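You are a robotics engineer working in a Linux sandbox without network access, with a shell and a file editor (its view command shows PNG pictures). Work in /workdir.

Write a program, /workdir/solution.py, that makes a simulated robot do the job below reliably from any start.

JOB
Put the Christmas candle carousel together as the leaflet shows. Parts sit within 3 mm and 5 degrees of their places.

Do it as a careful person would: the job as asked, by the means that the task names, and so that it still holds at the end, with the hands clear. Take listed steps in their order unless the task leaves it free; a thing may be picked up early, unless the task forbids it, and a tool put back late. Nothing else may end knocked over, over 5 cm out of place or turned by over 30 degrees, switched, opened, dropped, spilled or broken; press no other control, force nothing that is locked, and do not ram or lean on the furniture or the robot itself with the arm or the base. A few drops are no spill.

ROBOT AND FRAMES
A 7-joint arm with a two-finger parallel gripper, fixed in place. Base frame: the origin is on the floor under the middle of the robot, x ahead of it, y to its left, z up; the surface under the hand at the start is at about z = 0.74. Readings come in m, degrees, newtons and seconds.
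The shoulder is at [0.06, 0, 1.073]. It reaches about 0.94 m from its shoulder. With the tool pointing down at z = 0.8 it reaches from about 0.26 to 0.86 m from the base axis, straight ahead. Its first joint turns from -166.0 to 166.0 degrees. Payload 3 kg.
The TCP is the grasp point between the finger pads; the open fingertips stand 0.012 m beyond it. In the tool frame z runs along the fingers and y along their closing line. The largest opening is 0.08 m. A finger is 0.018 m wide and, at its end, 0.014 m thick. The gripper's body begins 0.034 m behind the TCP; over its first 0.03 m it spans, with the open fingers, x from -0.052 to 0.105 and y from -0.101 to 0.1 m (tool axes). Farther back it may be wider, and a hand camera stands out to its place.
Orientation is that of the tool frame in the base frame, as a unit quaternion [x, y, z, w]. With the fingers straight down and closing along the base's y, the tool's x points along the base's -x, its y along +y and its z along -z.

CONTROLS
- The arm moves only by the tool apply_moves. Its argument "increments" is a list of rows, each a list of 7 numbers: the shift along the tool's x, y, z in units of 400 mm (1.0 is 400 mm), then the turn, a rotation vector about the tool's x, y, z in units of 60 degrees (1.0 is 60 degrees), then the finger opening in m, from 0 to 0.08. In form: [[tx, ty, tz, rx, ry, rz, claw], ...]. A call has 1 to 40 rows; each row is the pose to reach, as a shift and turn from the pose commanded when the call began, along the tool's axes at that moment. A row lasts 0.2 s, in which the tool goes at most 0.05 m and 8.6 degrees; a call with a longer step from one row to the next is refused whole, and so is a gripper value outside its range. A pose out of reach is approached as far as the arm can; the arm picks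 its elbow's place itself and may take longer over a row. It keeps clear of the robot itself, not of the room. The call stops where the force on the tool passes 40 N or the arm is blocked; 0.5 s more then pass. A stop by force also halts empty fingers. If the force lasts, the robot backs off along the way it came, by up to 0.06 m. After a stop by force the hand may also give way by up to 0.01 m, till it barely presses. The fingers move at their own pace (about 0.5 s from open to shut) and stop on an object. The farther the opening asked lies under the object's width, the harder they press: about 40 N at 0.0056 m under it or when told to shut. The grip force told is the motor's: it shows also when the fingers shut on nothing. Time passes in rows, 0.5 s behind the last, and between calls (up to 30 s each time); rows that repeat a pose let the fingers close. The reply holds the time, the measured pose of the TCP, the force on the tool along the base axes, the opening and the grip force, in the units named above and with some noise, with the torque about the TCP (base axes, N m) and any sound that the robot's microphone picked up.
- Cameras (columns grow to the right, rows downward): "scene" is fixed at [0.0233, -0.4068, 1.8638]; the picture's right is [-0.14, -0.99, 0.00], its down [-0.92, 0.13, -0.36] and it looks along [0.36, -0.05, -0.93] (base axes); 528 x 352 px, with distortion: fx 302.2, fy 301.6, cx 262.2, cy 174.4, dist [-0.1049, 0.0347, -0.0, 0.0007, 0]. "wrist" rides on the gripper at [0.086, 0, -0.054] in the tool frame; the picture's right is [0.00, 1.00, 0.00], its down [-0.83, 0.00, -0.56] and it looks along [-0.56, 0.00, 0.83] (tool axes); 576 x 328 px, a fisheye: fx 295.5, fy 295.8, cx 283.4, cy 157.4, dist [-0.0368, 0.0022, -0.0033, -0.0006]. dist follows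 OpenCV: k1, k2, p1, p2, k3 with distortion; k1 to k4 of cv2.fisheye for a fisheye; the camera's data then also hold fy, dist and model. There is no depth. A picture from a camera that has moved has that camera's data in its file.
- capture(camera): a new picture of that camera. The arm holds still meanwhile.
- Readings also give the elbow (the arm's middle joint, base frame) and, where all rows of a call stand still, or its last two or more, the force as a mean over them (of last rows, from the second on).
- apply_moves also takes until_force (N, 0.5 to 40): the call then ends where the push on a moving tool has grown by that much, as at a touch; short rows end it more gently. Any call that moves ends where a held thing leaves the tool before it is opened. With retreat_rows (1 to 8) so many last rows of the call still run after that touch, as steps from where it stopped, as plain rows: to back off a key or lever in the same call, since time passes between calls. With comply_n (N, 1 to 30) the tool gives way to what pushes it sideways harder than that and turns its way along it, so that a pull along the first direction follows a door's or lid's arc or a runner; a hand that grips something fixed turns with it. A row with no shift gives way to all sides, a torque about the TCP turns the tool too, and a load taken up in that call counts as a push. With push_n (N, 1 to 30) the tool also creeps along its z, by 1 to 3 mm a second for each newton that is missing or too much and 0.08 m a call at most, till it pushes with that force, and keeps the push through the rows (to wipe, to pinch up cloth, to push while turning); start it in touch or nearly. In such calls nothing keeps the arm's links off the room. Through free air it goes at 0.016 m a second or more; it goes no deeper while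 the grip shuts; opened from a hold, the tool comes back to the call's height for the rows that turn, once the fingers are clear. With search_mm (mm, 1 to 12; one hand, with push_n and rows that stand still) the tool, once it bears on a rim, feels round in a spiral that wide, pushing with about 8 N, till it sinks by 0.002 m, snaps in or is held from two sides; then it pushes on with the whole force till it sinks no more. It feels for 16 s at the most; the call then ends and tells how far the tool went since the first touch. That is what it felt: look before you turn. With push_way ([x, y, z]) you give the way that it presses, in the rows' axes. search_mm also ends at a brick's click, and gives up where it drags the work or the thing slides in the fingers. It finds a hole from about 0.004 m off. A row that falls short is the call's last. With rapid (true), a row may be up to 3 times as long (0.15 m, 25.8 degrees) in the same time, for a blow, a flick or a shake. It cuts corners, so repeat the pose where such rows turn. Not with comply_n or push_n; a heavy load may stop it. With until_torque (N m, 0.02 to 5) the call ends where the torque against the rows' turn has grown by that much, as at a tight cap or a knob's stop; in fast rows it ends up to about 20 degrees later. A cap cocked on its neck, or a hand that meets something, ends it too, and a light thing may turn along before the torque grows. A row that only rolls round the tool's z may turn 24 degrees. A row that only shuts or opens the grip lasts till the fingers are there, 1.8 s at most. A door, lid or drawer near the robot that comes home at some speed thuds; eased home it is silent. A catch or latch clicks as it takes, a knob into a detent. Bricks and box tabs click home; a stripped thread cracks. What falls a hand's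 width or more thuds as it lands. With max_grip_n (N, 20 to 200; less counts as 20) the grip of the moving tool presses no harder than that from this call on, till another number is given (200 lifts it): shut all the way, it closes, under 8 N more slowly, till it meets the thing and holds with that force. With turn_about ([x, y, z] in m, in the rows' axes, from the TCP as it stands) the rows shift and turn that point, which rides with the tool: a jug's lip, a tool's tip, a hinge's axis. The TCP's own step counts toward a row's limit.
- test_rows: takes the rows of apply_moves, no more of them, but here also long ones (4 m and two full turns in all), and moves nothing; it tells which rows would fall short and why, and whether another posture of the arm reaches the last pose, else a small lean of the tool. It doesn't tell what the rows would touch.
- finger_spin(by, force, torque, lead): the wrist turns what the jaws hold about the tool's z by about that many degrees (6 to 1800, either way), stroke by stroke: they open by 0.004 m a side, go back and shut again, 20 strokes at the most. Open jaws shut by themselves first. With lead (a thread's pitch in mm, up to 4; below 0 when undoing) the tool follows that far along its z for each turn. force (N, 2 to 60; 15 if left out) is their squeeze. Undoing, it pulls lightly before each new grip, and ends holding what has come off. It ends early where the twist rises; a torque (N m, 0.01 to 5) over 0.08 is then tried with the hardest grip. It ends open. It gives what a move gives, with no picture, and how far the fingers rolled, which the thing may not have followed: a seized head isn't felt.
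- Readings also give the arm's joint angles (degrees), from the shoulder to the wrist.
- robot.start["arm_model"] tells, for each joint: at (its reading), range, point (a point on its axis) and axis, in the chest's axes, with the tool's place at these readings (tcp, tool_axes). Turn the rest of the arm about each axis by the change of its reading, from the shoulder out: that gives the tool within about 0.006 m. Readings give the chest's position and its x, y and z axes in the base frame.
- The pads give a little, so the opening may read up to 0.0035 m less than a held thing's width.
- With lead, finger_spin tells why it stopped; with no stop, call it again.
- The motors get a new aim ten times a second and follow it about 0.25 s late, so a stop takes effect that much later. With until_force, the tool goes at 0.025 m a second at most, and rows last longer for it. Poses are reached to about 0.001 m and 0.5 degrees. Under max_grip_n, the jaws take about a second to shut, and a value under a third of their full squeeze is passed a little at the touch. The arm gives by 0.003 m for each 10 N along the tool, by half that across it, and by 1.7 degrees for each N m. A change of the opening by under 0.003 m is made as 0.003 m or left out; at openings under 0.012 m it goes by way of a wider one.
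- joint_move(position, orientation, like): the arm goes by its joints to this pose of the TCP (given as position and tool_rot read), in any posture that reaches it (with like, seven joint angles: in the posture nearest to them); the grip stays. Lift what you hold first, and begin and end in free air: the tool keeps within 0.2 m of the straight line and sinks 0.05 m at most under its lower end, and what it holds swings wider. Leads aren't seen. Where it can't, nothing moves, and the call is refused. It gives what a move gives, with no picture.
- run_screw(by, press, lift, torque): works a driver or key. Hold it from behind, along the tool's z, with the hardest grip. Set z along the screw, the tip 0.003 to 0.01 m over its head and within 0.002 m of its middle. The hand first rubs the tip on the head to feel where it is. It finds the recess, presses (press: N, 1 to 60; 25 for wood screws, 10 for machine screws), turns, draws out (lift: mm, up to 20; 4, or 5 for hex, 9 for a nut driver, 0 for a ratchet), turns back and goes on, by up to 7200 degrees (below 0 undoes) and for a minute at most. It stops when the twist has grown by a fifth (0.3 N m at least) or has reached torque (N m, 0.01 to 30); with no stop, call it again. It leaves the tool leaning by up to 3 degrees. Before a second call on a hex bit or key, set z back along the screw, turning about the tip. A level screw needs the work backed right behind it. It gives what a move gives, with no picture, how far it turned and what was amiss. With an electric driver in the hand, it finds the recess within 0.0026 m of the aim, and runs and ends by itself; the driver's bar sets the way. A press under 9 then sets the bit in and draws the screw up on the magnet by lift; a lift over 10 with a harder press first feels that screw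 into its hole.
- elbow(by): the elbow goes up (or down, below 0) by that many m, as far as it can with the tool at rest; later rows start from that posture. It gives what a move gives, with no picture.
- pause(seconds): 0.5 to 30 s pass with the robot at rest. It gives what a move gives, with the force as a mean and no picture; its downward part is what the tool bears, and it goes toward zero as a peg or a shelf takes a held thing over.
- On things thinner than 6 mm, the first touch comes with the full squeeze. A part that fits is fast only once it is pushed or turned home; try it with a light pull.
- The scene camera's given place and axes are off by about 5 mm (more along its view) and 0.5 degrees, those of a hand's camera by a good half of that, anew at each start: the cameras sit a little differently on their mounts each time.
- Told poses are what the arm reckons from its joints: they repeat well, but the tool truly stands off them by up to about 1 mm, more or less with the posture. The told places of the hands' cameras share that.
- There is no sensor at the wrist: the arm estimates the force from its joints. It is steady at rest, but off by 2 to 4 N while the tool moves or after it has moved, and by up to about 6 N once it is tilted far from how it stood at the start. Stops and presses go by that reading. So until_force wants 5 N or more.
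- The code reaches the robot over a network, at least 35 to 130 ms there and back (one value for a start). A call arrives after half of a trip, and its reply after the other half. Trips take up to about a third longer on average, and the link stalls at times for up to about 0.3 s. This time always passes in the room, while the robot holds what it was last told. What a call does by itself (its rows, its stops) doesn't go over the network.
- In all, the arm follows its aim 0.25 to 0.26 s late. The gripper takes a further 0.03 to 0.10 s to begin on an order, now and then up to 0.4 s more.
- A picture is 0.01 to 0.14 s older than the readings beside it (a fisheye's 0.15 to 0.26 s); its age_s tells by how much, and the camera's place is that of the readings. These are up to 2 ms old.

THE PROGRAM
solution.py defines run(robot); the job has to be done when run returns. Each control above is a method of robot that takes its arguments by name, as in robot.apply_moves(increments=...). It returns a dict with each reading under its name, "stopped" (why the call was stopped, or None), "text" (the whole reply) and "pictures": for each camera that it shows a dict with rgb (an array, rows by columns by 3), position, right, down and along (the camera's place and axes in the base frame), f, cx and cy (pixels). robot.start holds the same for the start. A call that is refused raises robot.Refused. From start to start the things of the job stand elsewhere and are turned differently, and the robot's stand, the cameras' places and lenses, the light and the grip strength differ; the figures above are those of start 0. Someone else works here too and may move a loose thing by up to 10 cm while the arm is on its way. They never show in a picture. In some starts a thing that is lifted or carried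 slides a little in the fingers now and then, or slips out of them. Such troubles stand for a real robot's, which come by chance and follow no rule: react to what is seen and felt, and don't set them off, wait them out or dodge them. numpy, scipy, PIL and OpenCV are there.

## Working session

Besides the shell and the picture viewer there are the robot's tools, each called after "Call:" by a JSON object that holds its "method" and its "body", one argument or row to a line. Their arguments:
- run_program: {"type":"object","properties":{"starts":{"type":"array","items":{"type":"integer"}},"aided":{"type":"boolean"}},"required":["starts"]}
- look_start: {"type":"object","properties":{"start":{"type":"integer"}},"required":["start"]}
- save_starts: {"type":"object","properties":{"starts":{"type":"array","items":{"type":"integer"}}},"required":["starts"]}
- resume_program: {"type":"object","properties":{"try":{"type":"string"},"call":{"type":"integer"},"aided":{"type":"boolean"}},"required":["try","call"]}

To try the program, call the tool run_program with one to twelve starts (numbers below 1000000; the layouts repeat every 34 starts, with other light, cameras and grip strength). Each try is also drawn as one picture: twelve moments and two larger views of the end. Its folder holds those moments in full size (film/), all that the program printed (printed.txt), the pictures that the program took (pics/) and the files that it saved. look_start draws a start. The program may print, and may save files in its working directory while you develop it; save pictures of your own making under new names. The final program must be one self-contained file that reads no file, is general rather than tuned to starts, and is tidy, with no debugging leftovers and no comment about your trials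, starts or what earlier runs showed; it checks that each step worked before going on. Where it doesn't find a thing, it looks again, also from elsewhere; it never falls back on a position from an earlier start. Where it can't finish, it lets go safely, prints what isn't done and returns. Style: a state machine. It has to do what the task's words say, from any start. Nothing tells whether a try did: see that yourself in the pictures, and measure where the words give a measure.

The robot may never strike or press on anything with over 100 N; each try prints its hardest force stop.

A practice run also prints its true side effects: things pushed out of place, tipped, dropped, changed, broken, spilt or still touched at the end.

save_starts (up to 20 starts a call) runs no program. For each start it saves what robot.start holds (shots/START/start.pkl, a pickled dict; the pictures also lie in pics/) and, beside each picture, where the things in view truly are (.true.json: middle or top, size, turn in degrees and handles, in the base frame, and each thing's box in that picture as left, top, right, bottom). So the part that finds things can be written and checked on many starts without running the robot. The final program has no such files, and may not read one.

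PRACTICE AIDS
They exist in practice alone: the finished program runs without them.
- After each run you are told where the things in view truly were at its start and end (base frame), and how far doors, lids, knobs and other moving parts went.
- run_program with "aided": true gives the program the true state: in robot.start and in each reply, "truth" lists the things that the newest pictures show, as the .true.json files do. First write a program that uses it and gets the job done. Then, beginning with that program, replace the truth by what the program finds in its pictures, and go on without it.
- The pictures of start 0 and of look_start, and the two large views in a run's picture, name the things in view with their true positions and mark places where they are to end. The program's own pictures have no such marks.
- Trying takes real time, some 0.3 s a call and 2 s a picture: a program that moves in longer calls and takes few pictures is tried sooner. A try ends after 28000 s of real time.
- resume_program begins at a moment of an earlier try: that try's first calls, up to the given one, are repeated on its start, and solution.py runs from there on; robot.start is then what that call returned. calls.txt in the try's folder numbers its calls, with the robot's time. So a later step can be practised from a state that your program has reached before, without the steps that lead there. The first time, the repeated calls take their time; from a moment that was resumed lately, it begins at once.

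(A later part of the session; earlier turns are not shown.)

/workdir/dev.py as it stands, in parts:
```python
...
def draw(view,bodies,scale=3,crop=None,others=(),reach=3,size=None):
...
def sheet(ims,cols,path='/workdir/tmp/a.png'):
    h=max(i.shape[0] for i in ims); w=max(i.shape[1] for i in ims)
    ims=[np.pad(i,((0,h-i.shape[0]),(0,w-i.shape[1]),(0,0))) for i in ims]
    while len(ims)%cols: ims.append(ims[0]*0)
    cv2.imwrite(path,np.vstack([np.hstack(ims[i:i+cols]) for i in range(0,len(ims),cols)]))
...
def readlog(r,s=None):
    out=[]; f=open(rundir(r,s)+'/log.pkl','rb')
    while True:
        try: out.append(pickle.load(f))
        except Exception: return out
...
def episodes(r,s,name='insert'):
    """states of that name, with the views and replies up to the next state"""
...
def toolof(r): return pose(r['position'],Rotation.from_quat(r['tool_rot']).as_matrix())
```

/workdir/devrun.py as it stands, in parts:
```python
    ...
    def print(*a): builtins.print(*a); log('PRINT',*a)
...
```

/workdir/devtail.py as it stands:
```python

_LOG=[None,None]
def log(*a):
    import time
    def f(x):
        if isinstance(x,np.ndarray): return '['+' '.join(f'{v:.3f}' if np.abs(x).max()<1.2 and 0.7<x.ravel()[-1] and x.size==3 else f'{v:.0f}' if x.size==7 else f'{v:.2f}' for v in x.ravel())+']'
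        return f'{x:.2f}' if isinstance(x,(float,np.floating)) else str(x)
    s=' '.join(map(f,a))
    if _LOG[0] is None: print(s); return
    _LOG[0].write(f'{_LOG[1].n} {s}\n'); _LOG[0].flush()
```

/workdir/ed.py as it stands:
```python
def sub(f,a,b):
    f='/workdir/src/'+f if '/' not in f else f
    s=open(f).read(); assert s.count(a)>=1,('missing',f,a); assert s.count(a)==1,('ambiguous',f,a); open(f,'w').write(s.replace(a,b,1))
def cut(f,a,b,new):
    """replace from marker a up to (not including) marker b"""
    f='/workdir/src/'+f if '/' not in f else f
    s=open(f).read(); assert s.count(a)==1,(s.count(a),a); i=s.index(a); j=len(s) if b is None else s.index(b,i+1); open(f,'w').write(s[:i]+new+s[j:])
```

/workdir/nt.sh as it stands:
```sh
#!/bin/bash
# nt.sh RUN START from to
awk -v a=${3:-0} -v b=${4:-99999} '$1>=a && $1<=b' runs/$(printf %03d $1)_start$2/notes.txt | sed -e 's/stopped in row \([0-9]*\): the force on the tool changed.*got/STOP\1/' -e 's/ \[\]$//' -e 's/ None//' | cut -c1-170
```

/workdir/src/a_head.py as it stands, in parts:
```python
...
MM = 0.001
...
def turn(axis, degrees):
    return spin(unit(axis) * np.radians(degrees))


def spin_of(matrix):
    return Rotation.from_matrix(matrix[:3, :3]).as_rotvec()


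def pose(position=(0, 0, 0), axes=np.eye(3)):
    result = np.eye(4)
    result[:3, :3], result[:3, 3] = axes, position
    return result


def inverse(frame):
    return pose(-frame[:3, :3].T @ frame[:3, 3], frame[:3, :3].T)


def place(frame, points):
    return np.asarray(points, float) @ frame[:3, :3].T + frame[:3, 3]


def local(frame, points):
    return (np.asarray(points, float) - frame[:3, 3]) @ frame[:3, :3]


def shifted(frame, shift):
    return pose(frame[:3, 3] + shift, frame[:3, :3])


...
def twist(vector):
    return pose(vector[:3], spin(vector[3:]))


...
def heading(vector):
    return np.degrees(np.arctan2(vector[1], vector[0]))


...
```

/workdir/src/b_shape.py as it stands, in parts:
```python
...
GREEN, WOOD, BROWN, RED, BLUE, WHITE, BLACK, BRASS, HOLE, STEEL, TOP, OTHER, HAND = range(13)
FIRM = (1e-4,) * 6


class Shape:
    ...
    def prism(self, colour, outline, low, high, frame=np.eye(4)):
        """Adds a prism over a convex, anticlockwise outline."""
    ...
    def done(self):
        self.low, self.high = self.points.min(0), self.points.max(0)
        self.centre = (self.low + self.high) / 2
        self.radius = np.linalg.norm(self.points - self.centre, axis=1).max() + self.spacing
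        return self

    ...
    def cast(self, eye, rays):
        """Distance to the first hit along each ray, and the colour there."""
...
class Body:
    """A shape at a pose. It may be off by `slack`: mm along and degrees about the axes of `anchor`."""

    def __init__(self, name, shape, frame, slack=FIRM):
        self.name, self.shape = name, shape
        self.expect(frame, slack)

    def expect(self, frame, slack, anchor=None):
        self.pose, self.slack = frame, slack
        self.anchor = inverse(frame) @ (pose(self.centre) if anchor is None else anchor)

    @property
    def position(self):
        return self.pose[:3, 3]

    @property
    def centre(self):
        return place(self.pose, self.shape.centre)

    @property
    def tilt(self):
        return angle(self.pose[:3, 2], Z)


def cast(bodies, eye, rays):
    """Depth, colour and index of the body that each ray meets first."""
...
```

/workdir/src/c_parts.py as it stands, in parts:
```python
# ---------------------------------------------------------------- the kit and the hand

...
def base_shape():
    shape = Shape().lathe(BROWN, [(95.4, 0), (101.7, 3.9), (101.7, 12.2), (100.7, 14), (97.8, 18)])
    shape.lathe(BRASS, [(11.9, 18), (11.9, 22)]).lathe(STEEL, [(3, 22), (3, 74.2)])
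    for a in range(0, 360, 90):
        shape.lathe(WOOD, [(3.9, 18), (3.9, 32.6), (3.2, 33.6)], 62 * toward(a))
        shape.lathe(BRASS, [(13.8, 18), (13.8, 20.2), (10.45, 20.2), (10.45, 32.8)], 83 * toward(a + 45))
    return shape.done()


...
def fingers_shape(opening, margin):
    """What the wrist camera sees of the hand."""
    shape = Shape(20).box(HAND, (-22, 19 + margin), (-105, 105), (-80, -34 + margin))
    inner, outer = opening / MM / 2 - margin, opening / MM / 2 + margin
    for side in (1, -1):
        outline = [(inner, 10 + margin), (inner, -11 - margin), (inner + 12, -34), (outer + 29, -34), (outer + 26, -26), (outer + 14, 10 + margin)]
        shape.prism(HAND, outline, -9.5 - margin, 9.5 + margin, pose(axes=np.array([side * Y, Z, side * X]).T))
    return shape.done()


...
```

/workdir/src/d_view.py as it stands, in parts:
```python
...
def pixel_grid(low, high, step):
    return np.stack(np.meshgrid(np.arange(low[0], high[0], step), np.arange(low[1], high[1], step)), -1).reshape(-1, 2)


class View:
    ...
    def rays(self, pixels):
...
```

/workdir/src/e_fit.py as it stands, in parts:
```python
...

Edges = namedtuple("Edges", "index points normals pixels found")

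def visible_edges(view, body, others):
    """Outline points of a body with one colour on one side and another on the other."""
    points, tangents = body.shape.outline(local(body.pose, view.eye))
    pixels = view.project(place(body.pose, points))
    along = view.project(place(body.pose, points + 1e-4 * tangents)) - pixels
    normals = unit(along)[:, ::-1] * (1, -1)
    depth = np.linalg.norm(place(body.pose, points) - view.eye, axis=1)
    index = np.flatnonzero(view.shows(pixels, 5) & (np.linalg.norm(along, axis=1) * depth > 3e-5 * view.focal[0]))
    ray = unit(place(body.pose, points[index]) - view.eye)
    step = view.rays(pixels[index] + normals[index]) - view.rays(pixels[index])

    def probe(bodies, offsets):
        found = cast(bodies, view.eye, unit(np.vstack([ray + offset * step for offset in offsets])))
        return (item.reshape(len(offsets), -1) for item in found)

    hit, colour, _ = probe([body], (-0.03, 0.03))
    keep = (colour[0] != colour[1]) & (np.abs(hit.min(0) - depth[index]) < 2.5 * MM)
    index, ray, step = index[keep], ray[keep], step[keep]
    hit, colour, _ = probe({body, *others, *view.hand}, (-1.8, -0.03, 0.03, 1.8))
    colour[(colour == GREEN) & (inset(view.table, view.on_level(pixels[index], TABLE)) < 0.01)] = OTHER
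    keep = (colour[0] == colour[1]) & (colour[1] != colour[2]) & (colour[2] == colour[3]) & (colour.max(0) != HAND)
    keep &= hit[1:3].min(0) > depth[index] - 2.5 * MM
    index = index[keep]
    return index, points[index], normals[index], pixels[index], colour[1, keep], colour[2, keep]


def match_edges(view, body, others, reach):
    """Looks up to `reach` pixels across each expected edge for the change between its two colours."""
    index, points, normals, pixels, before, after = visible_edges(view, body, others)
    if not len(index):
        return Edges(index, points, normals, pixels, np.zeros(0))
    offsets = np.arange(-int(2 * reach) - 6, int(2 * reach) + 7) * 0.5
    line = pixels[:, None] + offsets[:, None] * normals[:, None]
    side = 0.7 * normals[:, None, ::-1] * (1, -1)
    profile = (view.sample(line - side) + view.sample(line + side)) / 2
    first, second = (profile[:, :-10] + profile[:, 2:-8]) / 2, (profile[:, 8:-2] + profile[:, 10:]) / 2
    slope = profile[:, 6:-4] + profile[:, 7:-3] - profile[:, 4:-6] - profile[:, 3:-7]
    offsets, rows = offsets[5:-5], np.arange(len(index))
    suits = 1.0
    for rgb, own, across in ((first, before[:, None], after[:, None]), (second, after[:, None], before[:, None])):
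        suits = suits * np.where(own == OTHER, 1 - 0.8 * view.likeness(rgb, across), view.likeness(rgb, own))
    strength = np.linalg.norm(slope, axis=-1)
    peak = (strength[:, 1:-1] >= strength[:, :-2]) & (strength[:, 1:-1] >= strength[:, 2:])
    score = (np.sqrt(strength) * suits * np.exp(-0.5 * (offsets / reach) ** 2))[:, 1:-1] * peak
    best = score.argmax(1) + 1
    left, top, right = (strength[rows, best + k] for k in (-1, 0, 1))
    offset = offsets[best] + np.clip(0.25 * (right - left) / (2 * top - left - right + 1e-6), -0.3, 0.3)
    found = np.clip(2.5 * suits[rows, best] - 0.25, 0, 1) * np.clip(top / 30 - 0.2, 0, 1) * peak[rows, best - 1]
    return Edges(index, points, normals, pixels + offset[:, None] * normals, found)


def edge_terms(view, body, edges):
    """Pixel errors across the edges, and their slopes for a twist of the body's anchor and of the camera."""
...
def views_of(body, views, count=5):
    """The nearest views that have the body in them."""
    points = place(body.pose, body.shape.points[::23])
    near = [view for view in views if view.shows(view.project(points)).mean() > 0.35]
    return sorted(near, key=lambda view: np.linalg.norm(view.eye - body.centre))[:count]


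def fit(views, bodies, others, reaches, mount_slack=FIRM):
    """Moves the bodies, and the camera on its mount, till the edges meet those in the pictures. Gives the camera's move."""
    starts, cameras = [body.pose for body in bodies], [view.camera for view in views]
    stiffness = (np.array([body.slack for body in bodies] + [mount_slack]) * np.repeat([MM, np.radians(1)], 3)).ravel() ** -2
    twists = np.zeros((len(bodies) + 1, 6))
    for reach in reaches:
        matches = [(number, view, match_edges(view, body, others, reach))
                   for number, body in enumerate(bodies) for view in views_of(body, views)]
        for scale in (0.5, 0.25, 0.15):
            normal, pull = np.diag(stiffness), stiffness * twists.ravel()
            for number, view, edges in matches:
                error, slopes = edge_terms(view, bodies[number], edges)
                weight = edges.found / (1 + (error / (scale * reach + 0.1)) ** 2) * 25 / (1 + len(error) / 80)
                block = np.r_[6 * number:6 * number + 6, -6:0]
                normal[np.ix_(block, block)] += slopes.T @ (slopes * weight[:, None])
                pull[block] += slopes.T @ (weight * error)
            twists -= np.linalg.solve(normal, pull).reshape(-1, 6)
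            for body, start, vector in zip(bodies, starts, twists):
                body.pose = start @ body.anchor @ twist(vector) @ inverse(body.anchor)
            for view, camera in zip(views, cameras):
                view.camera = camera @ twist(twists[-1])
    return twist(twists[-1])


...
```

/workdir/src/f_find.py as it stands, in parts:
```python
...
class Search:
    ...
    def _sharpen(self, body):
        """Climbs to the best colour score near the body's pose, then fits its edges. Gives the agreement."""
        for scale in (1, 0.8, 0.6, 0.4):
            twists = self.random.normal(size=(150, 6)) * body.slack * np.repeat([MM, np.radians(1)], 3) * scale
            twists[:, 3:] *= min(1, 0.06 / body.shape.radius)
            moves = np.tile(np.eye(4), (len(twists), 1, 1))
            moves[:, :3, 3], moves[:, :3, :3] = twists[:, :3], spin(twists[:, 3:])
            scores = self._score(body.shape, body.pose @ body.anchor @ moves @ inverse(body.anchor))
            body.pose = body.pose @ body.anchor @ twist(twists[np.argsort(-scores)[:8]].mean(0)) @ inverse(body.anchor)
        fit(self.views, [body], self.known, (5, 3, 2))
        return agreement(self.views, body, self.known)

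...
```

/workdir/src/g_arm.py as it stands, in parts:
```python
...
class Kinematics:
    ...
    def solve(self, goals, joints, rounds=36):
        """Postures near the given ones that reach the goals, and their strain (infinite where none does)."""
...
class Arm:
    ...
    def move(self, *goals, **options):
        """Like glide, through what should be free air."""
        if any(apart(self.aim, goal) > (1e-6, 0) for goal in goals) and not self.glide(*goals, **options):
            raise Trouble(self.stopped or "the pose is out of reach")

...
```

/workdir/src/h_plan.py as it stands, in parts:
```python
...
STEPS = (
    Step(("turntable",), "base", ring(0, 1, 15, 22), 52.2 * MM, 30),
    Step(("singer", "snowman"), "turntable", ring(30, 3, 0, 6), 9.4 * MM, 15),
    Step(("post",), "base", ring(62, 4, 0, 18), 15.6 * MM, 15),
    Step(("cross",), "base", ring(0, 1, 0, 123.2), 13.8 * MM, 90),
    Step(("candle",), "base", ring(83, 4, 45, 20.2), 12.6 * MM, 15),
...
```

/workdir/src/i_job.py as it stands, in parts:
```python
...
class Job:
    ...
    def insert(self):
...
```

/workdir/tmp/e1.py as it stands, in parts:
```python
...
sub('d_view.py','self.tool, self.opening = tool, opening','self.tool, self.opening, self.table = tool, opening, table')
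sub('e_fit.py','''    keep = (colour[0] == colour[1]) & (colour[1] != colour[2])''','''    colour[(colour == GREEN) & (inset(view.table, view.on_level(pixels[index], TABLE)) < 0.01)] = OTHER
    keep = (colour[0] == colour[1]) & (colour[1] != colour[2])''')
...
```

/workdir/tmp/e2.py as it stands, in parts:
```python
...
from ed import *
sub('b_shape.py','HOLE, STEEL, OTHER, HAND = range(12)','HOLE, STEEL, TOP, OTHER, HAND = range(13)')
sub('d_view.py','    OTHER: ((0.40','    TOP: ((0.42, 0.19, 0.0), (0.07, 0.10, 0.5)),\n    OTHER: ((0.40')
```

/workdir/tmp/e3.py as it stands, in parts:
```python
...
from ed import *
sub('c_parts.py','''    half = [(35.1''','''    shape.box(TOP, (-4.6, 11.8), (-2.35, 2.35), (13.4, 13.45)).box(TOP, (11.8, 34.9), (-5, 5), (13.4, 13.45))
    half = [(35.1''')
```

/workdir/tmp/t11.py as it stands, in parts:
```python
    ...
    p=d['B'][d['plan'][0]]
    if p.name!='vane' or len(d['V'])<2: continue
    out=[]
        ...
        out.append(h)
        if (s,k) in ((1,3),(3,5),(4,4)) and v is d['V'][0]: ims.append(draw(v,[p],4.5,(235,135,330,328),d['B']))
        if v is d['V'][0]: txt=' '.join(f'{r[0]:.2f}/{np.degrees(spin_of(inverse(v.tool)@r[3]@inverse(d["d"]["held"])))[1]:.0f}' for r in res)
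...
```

View /workdir/tmp/a.png

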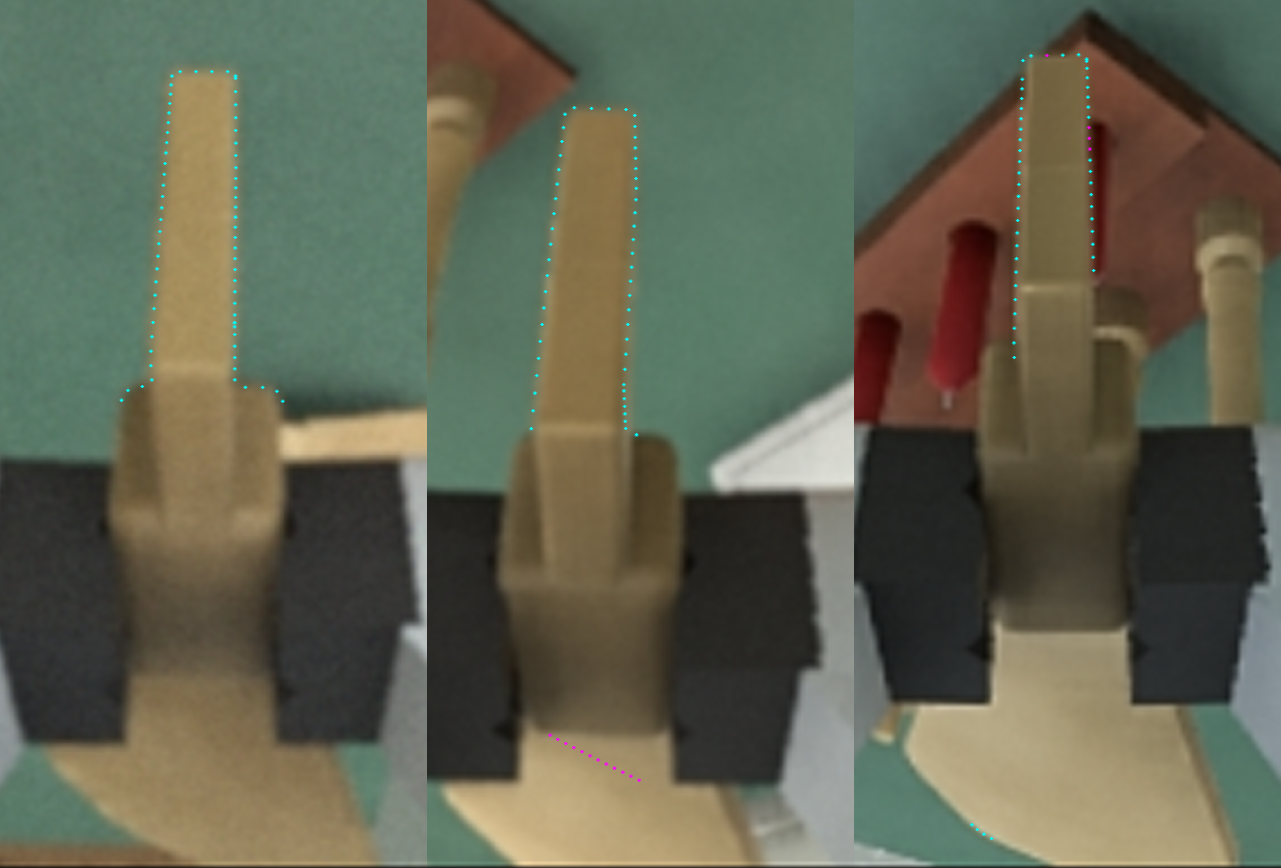

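```bash
cd /workdir && sed -i "s/len(d\['V'\])<2/len(d['V'])<3/" tmp/t11.py && sed -i "s/ims.append(draw(v,\[p\],4.5,(235,135,330,328),d\['B'\]))/ims.append(draw(v,[p],4.5,(235,135,330,328),d['B'])); [cv2.circle(ims[-1],tuple(((q-(235,135))*4.5).astype(int)),1,(0,0,255)) for q in v.project(place(p.pose,p.shape.points[p.shape.points[:,0]>0.036]))]/" tmp/t11.py && python3 tmp/t11.py | tail -14
```

```text
5 2 0.77/-2 0.76/-2 0.78/1 0.75/-2 0.66/7 | tip z -14.9 -15.7 F 1.9 dry -0.2
5 3 0.72/3 0.72/3 0.72/3 0.72/3 0.72/3 | tip z -17.0 -16.8 F 6.4 dry 0.1
5 4 0.82/4 0.82/4 0.81/4 0.53/-19 0.56/11 | tip z -9.6 -9.8 F -0.8 dry -0.3
5 5 0.80/3 0.80/3 0.80/3 0.63/-1 0.63/12 | tip z -0.6 -0.3 F 1.9 dry 0.2
5 6 0.83/4 0.81/5 0.83/4 0.55/2 0.76/5 | tip z -2.2 -1.5 F 1.5 dry -0.4
8 2 0.80/0 0.80/0 0.79/1 0.76/-2 0.80/0 | tip z -17.3 -16.5 F 2.1 dry 1.5
8 3 0.71/3 0.67/1 0.71/3 0.46/-11 0.65/7 | tip z -15.2 -15.2 F 1.1 dry 0.1
8 4 0.78/3 0.78/3 0.78/3 0.77/2 0.78/3 | tip z -17.6 -18.1 F 6.7 dry -0.9
8 5 0.72/4 0.68/2 0.72/4 0.71/4 0.52/3 | tip z -14.7 -15.6 F 0.9 dry -0.1
8 6 0.72/2 0.72/2 0.74/2 0.72/2 0.74/2 | tip z -2.6 -0.8 F 3.5 dry 1.2
8 7 0.79/3 0.79/3 0.79/3 0.79/3 0.79/3 | tip z -5.6 -4.8 F 0.5 dry 0.7
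25 2 0.77/-2 0.78/-2 0.77/-1 0.78/-2 0.77/-1 | tip z -10.3 -10.8 F -1.5 dry -0.3
25 3 0.82/0 0.80/1 0.82/0 0.81/1 0.72/5 | tip z -2.1 -1.4 F -1.0 dry 3.9
25 4 0.71/3 0.66/2 0.73/3 0.63/2 0.56/11 | tip z -3.6 -4.5 F 0.3 dry -0.6
```

View /workdir/tmp/a.png

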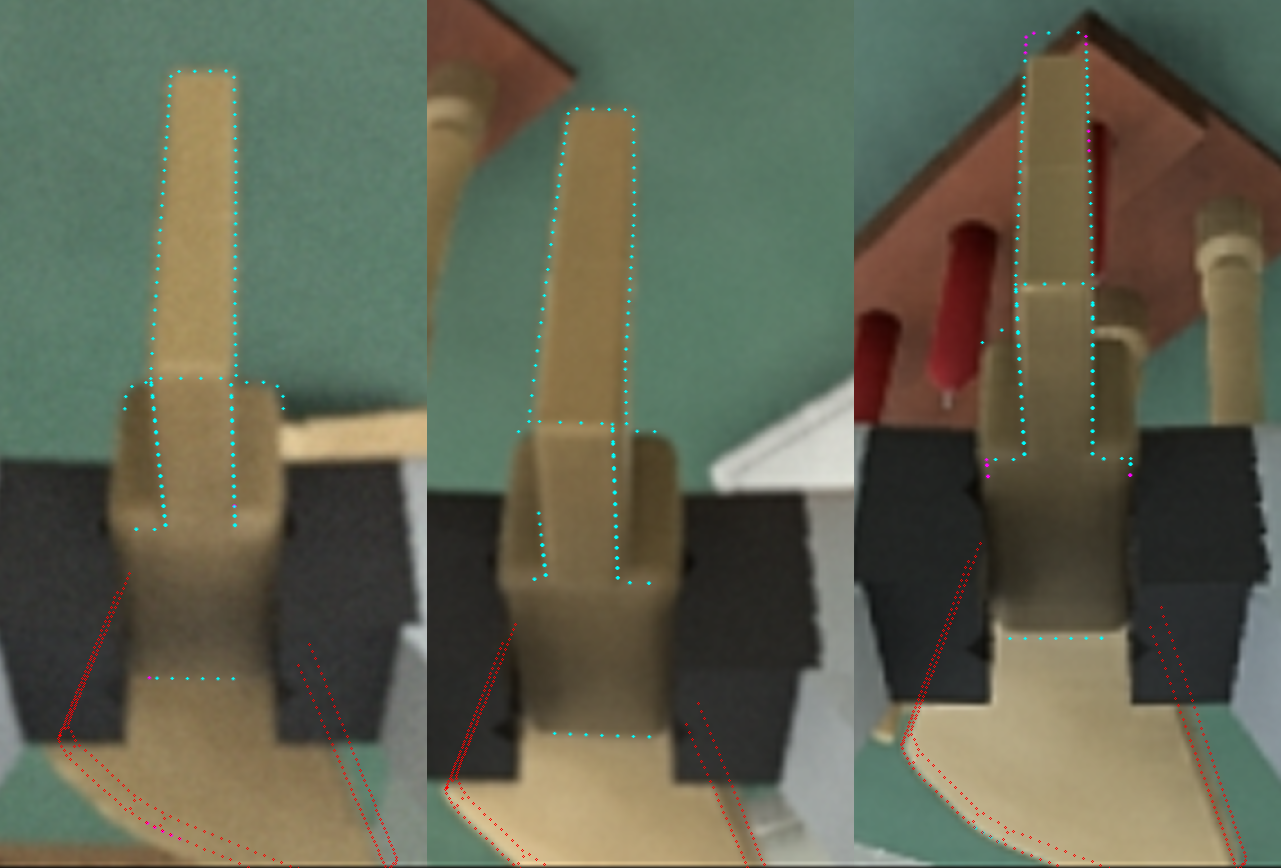

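```bash
cd /workdir && grep -h -A1 -E "grasp (12|14)" runs/013_*/notes.txt | cut -c1-40; ./nt.sh 13 8 118 124; ./nt.sh 13 4 175 183;  ./nt.sh 13 5 249 255; cat > tmp/t12.py <<'E'
import sys; sys.path.insert(0,'/workdir')
from dev import *
for it in readlog(13,8):
    if it[3]==124: print(it[2]['text'][:600])
ims=[]
for s,k,i in ((4,5,-1),(5,7,-1),(8,0,-1),(3,1,-1)):
    d=episodes(13,s)[k]; v=d['V'][i]; im=draw(v,[b for b in d['B'] if b.name=='hub'],1.9,(120,0,450,328),d['B'])
    px=pixel_grid((0,0),im.shape[1::-1],1); m=(cast([Body('h',fingers_shape(v.opening,0),v.tool)],v.eye,v.rays(px/1.9+(120,0)))[2]>=0).reshape(im.shape[:2]).astype('u1')
    cv2.drawContours(im,cv2.findContours(m,1,1)[0],-1,(0,255,255),1); ims.append(im if k>4 else im[330:])
cv2.imwrite('tmp/a.png',np.vstack([np.hstack(ims[:2]),np.hstack(ims[2:])]))
E
python3 tmp/t12.py
```

```text
209 grasp 12.40 [0.13 0.26 2.20] [0.27 -
210 lift 12.40 [0.90 -0.80 -0.70] None
--
218 grasp 12.10 [0.29 -0.19 2.34] [-0.16
219 lift 12.10 [1.00 0.90 -1.30] None
--
255 grasp 14.30 [0.37 0.42 -0.96] [-0.36
256 lift 11.40 [0.10 1.50 0.00] None
123 locate vane [0.97 0.06 -2.39] [1.84 0.01 -0.20] 0.89
124 PRINT pick: the hand met something
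175 lift 11.00 [0.10 -1.20 3.40]
180 hold [0.90 0.77 -1.15] [1.52 -3.56 0.33] 0.91 foot [0.32 0.37 -2.80]
180 locate hub [-1.89 0.64 1.46] [0.05 0.06 -1.50] 0.73
181 miss [-0.11 0.07 0.20] [0.20 -2.30 3.10]
183 hold [-0.02 -0.09 0.16] [-0.26 0.04 -0.03] 0.89 foot [-0.01 -0.05 0.18]
183 locate hub [0.18 0.07 -0.94] [0.04 0.08 -1.03] 0.27
183 PRINT insert: the hub is not where it was
183 PRINT seated 5 real 311 cpu 37
249 lift 11.00 [1.40 1.80 -0.70]
255 hold [4.51 2.07 -1.73] [2.65 -6.51 -0.24] 0.72 foot [2.41 1.33 -4.83]
255 locate hub [-0.91 0.89 -0.01] [0.00 0.00 0.23] 0.34
255 PRINT insert: the hub is not where it was
255 PRINT seated 7 real 449 cpu 36
time: 183.4
position: [0.6258, 0.4835, 0.7624]
tool_rot: [0.961, 0.168, 0.042, -0.217]
contact_force: [0.4, -0.3, 0.4]
moment: [0.31, -0.23, 0.13]
width: 0.0213
grasp_force: 0.1
joint angles: [28.5, 55.5, 12.8, 86.9, 24.4, 25.1, -186.4]
elbow: [0.32, 0.1618, 1.186]
joints allow a turn about the tool's z of: [320.0, -60.0]
chest position: [-0.0001, 0.0001, 1.073]
chest axes: [[1.0, 0.0, 0.0], [0.0, 1.0, 0.0], [0.0, 0.0, 1.0]]
stopped in row 7: the force on the tool changed by as much as was asked; the commanded pose now lies on the row's line, as far along as the tool got
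```

View /workdir/tmp/a.png

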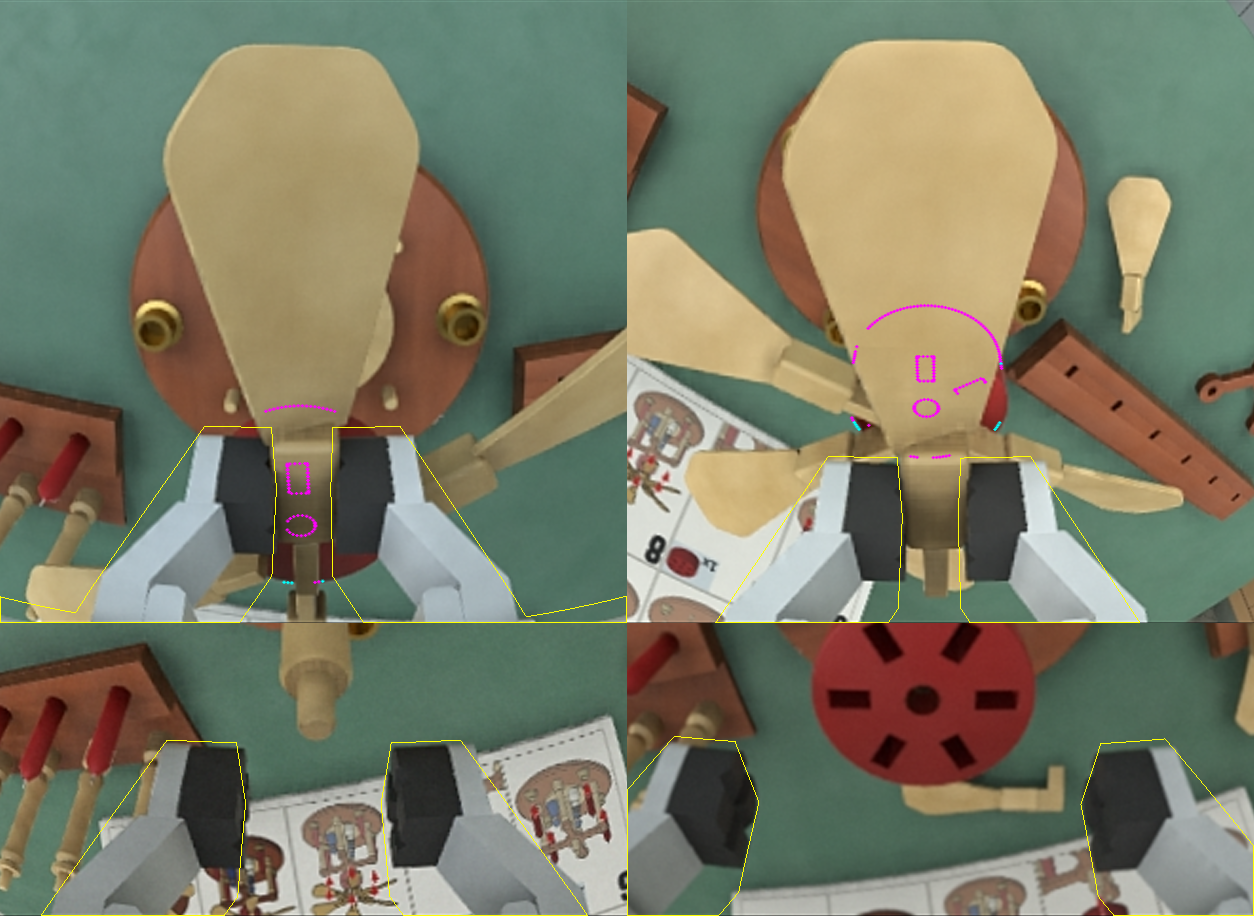

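```bash
cd /workdir && cat > tmp/e4.py <<'E'
import sys; sys.path.insert(0,'/workdir')
from ed import *
cut('c_parts.py','    for side in (1, -1):\n        outline','    return shape.done()','''    pad = [(inner, 10 + margin), (inner, -10 - margin), (outer + 15, -10 - margin), (outer + 14, 10 + margin)]
    stem = [(inner + 7, 0), (inner + 7, -10), (inner + 17, -34), (outer + 29, -34), (outer + 26, -24), (outer + 15, 0)]
    for side, outline in itertools.product((1, -1), (pad, stem)):
        shape.prism(HAND, outline, -9.5 - margin, 9.5 + margin, pose(axes=np.array([side * Y, Z, side * X]).T))
''')
sub('b_shape.py','FIRM = (1e-4,) * 6\n','FIRM = (1e-4,) * 6\nSLACK_UNITS = np.repeat([MM, np.radians(1)], 3)\n')
sub('b_shape.py','''    @property
    def position(self):''','''    def nudged(self, frame, move):
        """That pose of the body after a move of its anchor."""
        return frame @ self.anchor @ move @ inverse(self.anchor)

    @property
    def position(self):''')
cut('e_fit.py','def fit(views','# ----------' if False else None,'''def fit(views, bodies, others, reaches, mount_slack=FIRM, lead=0):
    """Moves the bodies, and the camera on its mount, till the edges meet those in the pictures. Gives the camera's move.

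    The search begins `lead` slacks away from the expected poses."""
    starts, cameras = [body.pose for body in bodies], [view.camera for view in views]
    slacks = np.array([body.slack for body in bodies] + [mount_slack]) * SLACK_UNITS
    stiffness, twists = slacks.ravel() ** -2, lead * slacks

    def apply():
        for body, start, vector in zip(bodies, starts, twists):
            body.pose = body.nudged(start, twist(vector))
        for view, camera in zip(views, cameras):
            view.camera = camera @ twist(twists[-1])

    apply()
    for reach in reaches:
        matches = [(number, view, match_edges(view, body, others, reach))
                   for number, body in enumerate(bodies) for view in views_of(body, views)]
        for scale in (0.5, 0.25, 0.15):
            normal, pull = np.diag(stiffness), stiffness * twists.ravel()
            for number, view, edges in matches:
                error, slopes = edge_terms(view, bodies[number], edges)
                weight = edges.found / (1 + (error / (scale * reach + 0.1)) ** 2) * 25 / (1 + len(error) / 80)
                block = np.r_[6 * number:6 * number + 6, -6:0]
                normal[np.ix_(block, block)] += slopes.T @ (slopes * weight[:, None])
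                pull[block] += slopes.T @ (weight * error)
            twists -= np.linalg.solve(normal, pull).reshape(-1, 6)
            apply()
    return twist(twists[-1])


def evidence(views, body, others):
    """How many of the body's edge points the pictures show where they should be, and how many they should show."""
    met, expected = 0.0, 0
    for view in views_of(body, views):
        edges = match_edges(view, body, others, 2.5)
        error, _ = edge_terms(view, body, edges)
        met, expected = met + np.sum(edges.found * np.exp(-0.5 * error ** 2)), expected + len(error)
    return met, expected


def agreement(views, body, others):
    met, expected = evidence(views, body, others)
    return met / (expected + 6)


def refit(views, body, others, enough=0.75, tries=8):
    """Fits a body from its expected pose and, till the agreement is enough, from poses round it. Gives the best agreement."""
    expected, random = body.pose, np.random.default_rng(0)
    best, quality = expected, -1.0
    for attempt in range(tries):
        body.pose = expected
        fit(views, [body], others, (12, 6, 3, 2) if attempt else (6, 3, 2), lead=1.2 * random.normal(size=6) * (attempt > 1))
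        result = agreement(views, body, others)
        if result > quality + 0.02:
            best, quality = body.pose, result
        if attempt and quality > enough:
            break
    body.pose = best
    return quality


''')
sub('f_find.py','body.slack * np.repeat([MM, np.radians(1)], 3) * scale','body.slack * SLACK_UNITS * scale')
sub('f_find.py','body.pose @ body.anchor @ moves @ inverse(body.anchor))','body.nudged(body.pose, moves))')
sub('f_find.py','body.pose @ body.anchor @ twist(twists[np.argsort(-scores)[:8]].mean(0)) @ inverse(body.anchor)','body.nudged(body.pose, twist(twists[np.argsort(-scores)[:8]].mean(0)))')
E
python3 tmp/e4.py; cat > tmp/t13.py <<'E'
import sys; sys.path.insert(0,'/workdir')
from dev import *
ims=[]
for s in (8,2):
  dy=0
  for k,d in enumerate(episodes(12,s)):
    p=d['B'][d['plan'][0]]; B=[b for b in d['B'] if b is not p]; h0=shifted(d['d']['held'],dy*Y)
    if not d['V']: continue
    car=[b for b in B if b.name==STEPS[d['step']].carrier][0]; c0=car.pose; txt=f'{s} {d["call"]} {p.name:8s}'
    for i,v in enumerate(d['V'][:2]):
        p.expect(v.tool@h0,(2.5,1.0,2.5,1.5,5,1.5),v.tool); t=time.time(); q=refit([v],p,B,0.9); h=inverse(v.tool)@p.pose
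        if k==0: dy=(h-d['d']['held'])[1,3]*0+(h@inverse(d['d']['held']))[1,3]
        hz=pose(axes=turn(Z,heading(v.tool[:3,1])-90))
        txt+=f' | {q:.2f} foot {np.round(local(hz,p.position-(v.tool@h0)[:3,3])/MM,1)} ry {np.degrees(spin_of(h@inverse(h0)))[1]:.1f}'
        if p.name in('singer','snowman','candle') and i==1 and len(ims)<8 and d['call'] not in (362,90): ims.append((v,p,car,B))
        hb=Body('held',p.shape,p.pose); v.hand.append(hb)
        car.expect(c0,(4,4,1.5,.7,.7,5)); q=refit(d['V'][:i+1],car,B)
        txt+=f' car {q:.2f} {np.round(local(hz,(car.pose@d["plan"][4]-c0@d["plan"][4])[:3,3])/MM,1)}'
        if ims and not isinstance(ims[-1],np.ndarray): v.hand.pop(); ims[-1]=draw(v,[p,car],1.45,(140,20,430,328),B)
    print(txt)
sheet(ims,3)
E
python3 tmp/t13.py
```

```text
8 62 turntable | 0.94 foot [-0.3  0.5  0.8] ry 0.3 car 0.84 [-0.2  0.6 -0.8] | 0.93 foot [-0.4  0.6  0.9] ry 0.3 car 0.84 [-0.2  0.6 -0.6]
8 90 singer   | 0.58 foot [ 0.1 -0.3  0. ] ry 0.1 car 0.76 [-2.7  1.5 -1. ] | 0.62 foot [-0.  -0.4  0.1] ry 0.0 car 0.66 [-2.8  1.7 -1. ]
8 119 singer   | 0.53 foot [-0.6 -0.3 -0.1] ry 0.2 car 0.91 [-3.4  3.5  0.5] | 0.56 foot [-0.9 -0.3 -0. ] ry 0.7 car 0.84 [-3.3  3.7  0.1]
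8 149 snowman  | 0.50 foot [-0.2 -0.3 -0. ] ry 0.2 car 0.69 [0.8 8.7 2.5] | 0.58 foot [-0.5 -0.1  0. ] ry 0.6 car 0.67 [-1.8  8.5 -0.3]
8 193 post     | 0.83 foot [ 0.1 -0.2  0.2] ry -0.2 car 0.73 [ 8.   2.7 -0.1] | 0.92 foot [ 0.1 -0.3  0.1] ry -0.1 car 0.71 [7.8 2.7 0.3]
8 221 post     | 0.68 foot [-0.3 -0.6  0.3] ry -0.1 car 0.78 [ 0.2 -0.2  1.1] | 0.67 foot [-0.5 -0.7  0.5] ry -0.4 car 0.76 [ 0.3 -0.1  1.1]
8 249 post     | 0.43 foot [-0.6 -0.6  0.8] ry -0.5 car 0.76 [-1.4 -0.2 -0.6] | 0.58 foot [-0.8 -0.6  1.2] ry -0.8 car 0.75 [-1.2  0.1 -0.4]
8 277 post     | 0.92 foot [-0.3 -0.4 -0.1] ry 0.1 car 0.82 [ 0.5  1.1 -0.5] | 0.93 foot [-0.4 -0.3  0.1] ry 0.1 car 0.79 [ 0.7  1.3 -0.4]
8 306 cross    | 0.86 foot [ 0.  -0.2  0.1] ry -0.0 car 0.83 [-0.6  0.8  0.1] | 0.82 foot [-0.  -0.2  0.1] ry -0.0 car 0.83 [-0.8  0.8  0.2]
8 334 candle   | 0.25 foot [-1.6 -0.8  0.7] ry -1.1 car 0.75 [-1.1  0.2  0.2] | 0.26 foot [ 0.5 -0.6  0.7] ry -2.2 car 0.72 [-1.2  0.4 -0.2]
8 362 candle   | 0.59 foot [ 0.1 -0.5  1.6] ry -6.5 car 0.79 [-0.6  2.4  0.2] | 0.72 foot [ 0.7 -0.8  0.6] ry -3.2 car 0.81 [-0.6  2.4  0.3]
8 390 candle   | 0.54 foot [ 0.1 -0.1  0.3] ry -2.5 car 0.63 [-2.5  1.5  0.6] | 0.50 foot [ 0.1 -0.2  0.1] ry -1.8 car 0.61 [-2.5  1.6  1. ]
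2 60 turntable | 0.95 foot [-0.4  0.2  0.8] ry 0.5 car 0.83 [0.3 0.7 0.2] | 0.94 foot [-0.3  0.2  0.6] ry 0.1 car 0.84 [0.2 0.4 0.5]
2 87 singer   | 0.63 foot [-0.4  0.4  0. ] ry 0.6 car 0.70 [0.5 0.1 0.2] | 0.61 foot [-0.6  0.1  0.1] ry 0.2 car 0.63 [0.7 0.1 0.1]
2 115 singer   | 0.64 foot [ 1.5 -0.3 -0.3] ry -1.5 car 0.92 [0.3 0.5 0.1] | 0.56 foot [ 2.7 -0.3 -0.7] ry -4.2 car 0.88 [ 0.5  0.4 -0.3]
```

View /workdir/tmp/a.png

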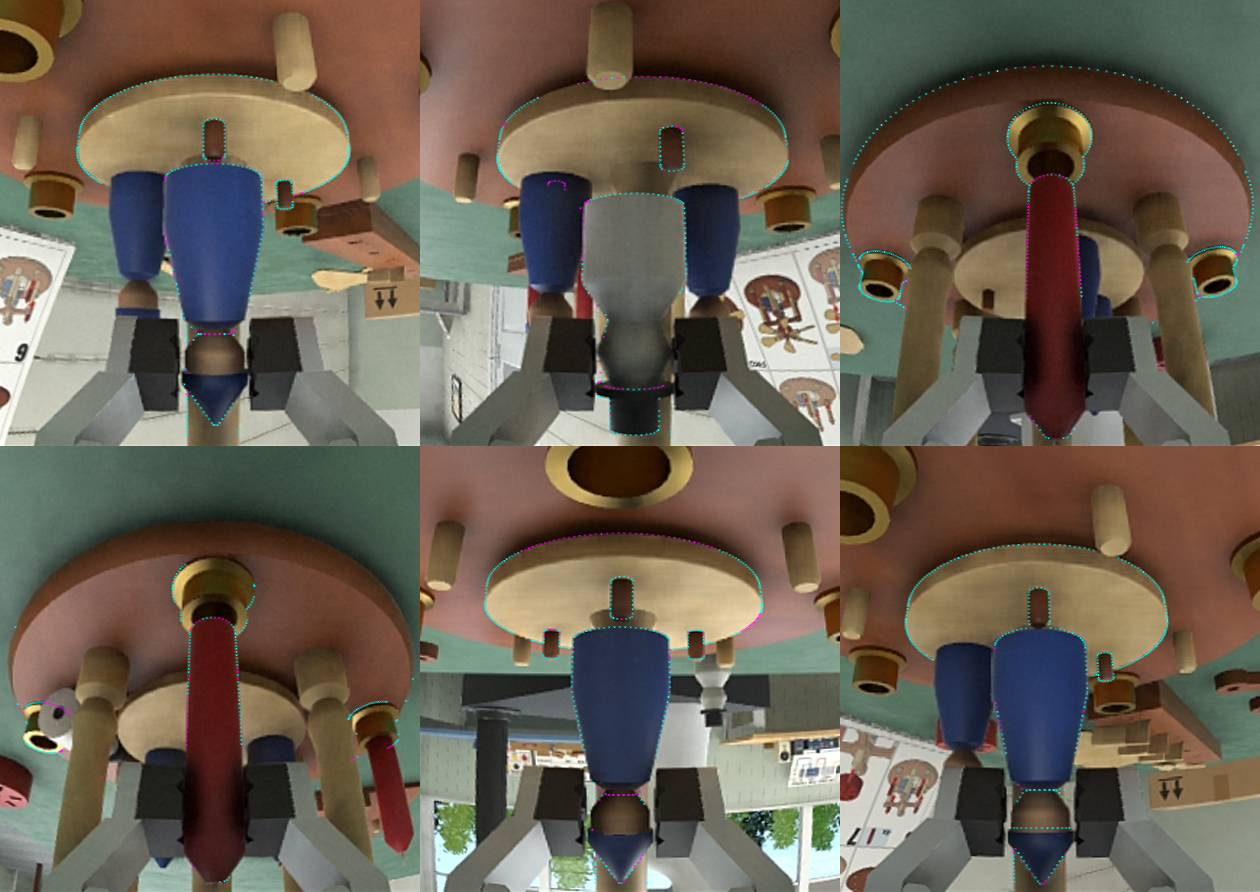

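```bash
cd /workdir && cat > tmp/e5.py <<'E'
import sys; sys.path.insert(0,'/workdir')
from ed import *
sub('e_fit.py','"index points normals pixels found"','"points normals outward pixels found"')
sub('e_fit.py','''    index = index[keep]
    return index, points[index], normals[index], pixels[index], colour[1, keep], colour[2, keep]''','''    index, behind = index[keep], hit[1:3, keep] > depth[index[keep]] + 2.5 * MM
    return points[index], normals[index], 1.0 * behind[1] - behind[0], pixels[index], colour[1, keep], colour[2, keep]''')
sub('e_fit.py','''    index, points, normals, pixels, before, after = visible_edges(view, body, others)
    if not len(index):
        return Edges(index, points, normals, pixels, np.zeros(0))''','''    points, normals, outward, pixels, before, after = visible_edges(view, body, others)
    if not len(points):
        return Edges(points, normals, outward, pixels, np.zeros(0))''')
sub('e_fit.py','np.arange(len(index))','np.arange(len(points))')
sub('e_fit.py','Edges(index, points, normals, pixels + offset','Edges(points, normals, outward, pixels + offset')
sub('e_fit.py','''                normal[np.ix_(block, block)] += slopes.T @ (slopes * weight[:, None])
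                pull[block] += slopes.T @ (weight * error)''','''                # Blur makes a whole outline look wider or narrower; that share of the error moves nothing.
                swell = weight * edges.outward
                weighted = slopes.T * weight - np.outer(slopes.T @ swell, swell) / (swell @ edges.outward + BLUR ** -2)
                normal[np.ix_(block, block)] += weighted @ slopes
                pull[block] += weighted @ error''')
sub('e_fit.py','Edges = namedtuple','BLUR = 0.4\nEdges = namedtuple')
E
python3 tmp/e5.py; cat > tmp/t11.py <<'E'
import sys; sys.path.insert(0,'/workdir')
import dev
from dev import *
R={}
for s in (1,3,4,5,8,25):
  for k,d in enumerate(episodes(13,s)):
    p=d['B'][d['plan'][0]]; B=[b for b in d['B'] if b is not p]
    if k==0:
        v=d['V'][0]; p.expect(v.tool@d['d']['held'],(2,2,2,1,1,1),v.tool); refit([v],p,B); dy=(inverse(v.tool)@p.pose@inverse(d['d']['held']))[1,3]
    if p.name!='vane' or len(d['V'])<3: continue
    txt=f'{s:2d} {k}'
    for v in d['V']: v.camera=v.tool@shifted(d['d']['mount'],-dy*Y)
    hub=[b for b in B if b.name=='hub'][0]; h0=hub.pose
    down=[it for it in d['L'] if it[1].get('until_force')==7][-1]; T=toolof(down[2])
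    for blur in (0.001,0.4):
        dev.BLUR=blur; out=[]; qs=[]
        for v in d['V'][:2]:
            p.expect(v.tool@d['d']['held'],(2,.5,2.5,1.5,4,1),v.tool); qs.append(refit([v],p,B,0.9)); out.append(inverse(v.tool)@p.pose)
        hub.expect(h0,(3,3,2,1,1,4)); refit(d['V'][:2],hub,B)
        z=[local(hub.pose,place(T@h,(0,0,-.0161)))[2]/MM-23 for h in out]; ry=[np.degrees(spin_of(h@inverse(d['d']['held'])))[1] for h in out]
        txt+=f' | q {qs[0]:.2f} {qs[1]:.2f} z {z[0]:5.1f} {z[1]:5.1f} ry {ry[0]:4.1f} {ry[1]:4.1f}'
        R.setdefault(blur,[]).append((z[0]-z[1],ry[0]-ry[1]))
    print(txt)
for b in R: print(b,np.std(R[b],0))
E
python3 tmp/t11.py
```

```text
 1 2 | q 0.71 0.79 z -13.3 -15.9 ry  1.1  0.2 | q 0.71 0.78 z -16.7 -16.3 ry -0.0 -0.0
 1 3 | q 0.79 0.79 z -17.6 -17.1 ry  2.3  2.5 | q 0.78 0.78 z -16.7 -17.4 ry  4.3  2.5
 1 4 | q 0.72 0.71 z -15.5 -16.8 ry  4.7  3.3 | q 0.71 0.72 z -16.2 -17.1 ry  4.6  3.3
 1 5 | q 0.79 0.69 z -12.5 -12.5 ry  2.6  2.7 | q 0.79 0.71 z -12.4 -12.5 ry  2.6  2.7
 1 6 | q 0.79 0.55 z  -3.3  -3.0 ry  5.6  5.4 | q 0.75 0.52 z  -3.6  -2.8 ry  5.2  4.8
 3 2 | q 0.70 0.77 z -16.4 -15.8 ry  0.1  0.4 | q 0.71 0.77 z -16.3 -16.0 ry  0.1  0.3
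 3 3 | q 0.78 0.77 z -17.7 -14.9 ry -0.8  3.2 | q 0.75 0.75 z -16.1 -16.8 ry  2.9  1.7
 3 4 | q 0.71 0.73 z -15.6 -15.6 ry  3.4  3.2 | q 0.68 0.73 z -16.1 -15.9 ry  3.5  3.2
 3 5 | q 0.79 0.68 z  -3.9  -5.2 ry  1.5 -1.1 | q 0.79 0.68 z  -3.9  -5.1 ry  1.5 -1.1
 4 2 | q 0.82 0.82 z -16.8 -14.6 ry -2.0 -0.7 | q 0.81 0.81 z -17.1 -15.5 ry -2.1 -0.9
 4 3 | q 0.84 0.78 z  -2.4  -2.3 ry -1.9 -1.7 | q 0.84 0.80 z  -2.7  -2.7 ry -1.8 -1.8
 4 4 | q 0.70 0.62 z   1.0   0.4 ry  0.2 -0.1 | q 0.67 0.68 z  -2.9  -2.8 ry -1.0 -1.4
 5 2 | q 0.78 0.79 z -14.8 -15.4 ry  0.6  0.5 | q 0.76 0.78 z -16.5 -16.4 ry -0.1  0.1
 5 3 | q 0.71 0.81 z -17.5 -16.9 ry  1.9  2.8 | q 0.71 0.78 z -17.0 -17.7 ry  2.5  1.3
 5 4 | q 0.82 0.83 z  -9.5  -9.7 ry  4.3  3.9 | q 0.78 0.81 z -10.8 -10.5 ry  4.1  3.9
 5 5 | q 0.82 0.76 z  -0.6  -0.3 ry  2.8  3.0 | q 0.81 0.73 z  -1.4  -1.1 ry  2.6  3.1
 5 6 | q 0.81 0.71 z  -2.3  -1.6 ry  4.4  4.0 | q 0.79 0.65 z  -1.9  -1.8 ry  4.3  3.9
 8 2 | q 0.80 0.81 z -17.3 -16.5 ry  0.1  1.6 | q 0.79 0.81 z -17.8 -17.6 ry -0.1  0.1
 8 3 | q 0.70 0.69 z -15.1 -15.0 ry  2.8  3.0 | q 0.70 0.68 z -17.0 -16.7 ry  1.7  1.8
 8 4 | q 0.78 0.70 z -18.2 -18.2 ry  2.1  2.1 | q 0.78 0.72 z -18.1 -18.1 ry  2.0  2.1
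 8 5 | q 0.73 0.73 z -14.7 -15.5 ry  4.0  0.3 | q 0.72 0.72 z -16.6 -16.6 ry  3.4  3.3
 8 6 | q 0.83 0.72 z  -3.0  -2.6 ry  2.0  2.3 | q 0.79 0.62 z  -3.0  -5.0 ry  1.9  0.6
 8 7 | q 0.79 0.50 z  -5.6  -4.7 ry  2.6  3.3 | q 0.79 0.51 z  -6.1  -7.0 ry  2.4  1.9
25 2 | q 0.76 0.75 z -10.3 -10.8 ry -1.8 -2.3 | q 0.77 0.76 z  -9.9 -10.2 ry -2.1 -2.2
25 3 | q 0.81 0.81 z  -2.2  -1.4 ry  0.3  4.1 | q 0.83 0.82 z  -2.6  -2.4 ry -0.2  3.5
25 4 | q 0.70 0.72 z  -2.9  -5.1 ry  3.4  2.0 | q 0.73 0.69 z  -5.6  -6.1 ry  1.6  0.6
0.001 [1.123  1.5479]
0.4 [0.6838 1.1083]
```

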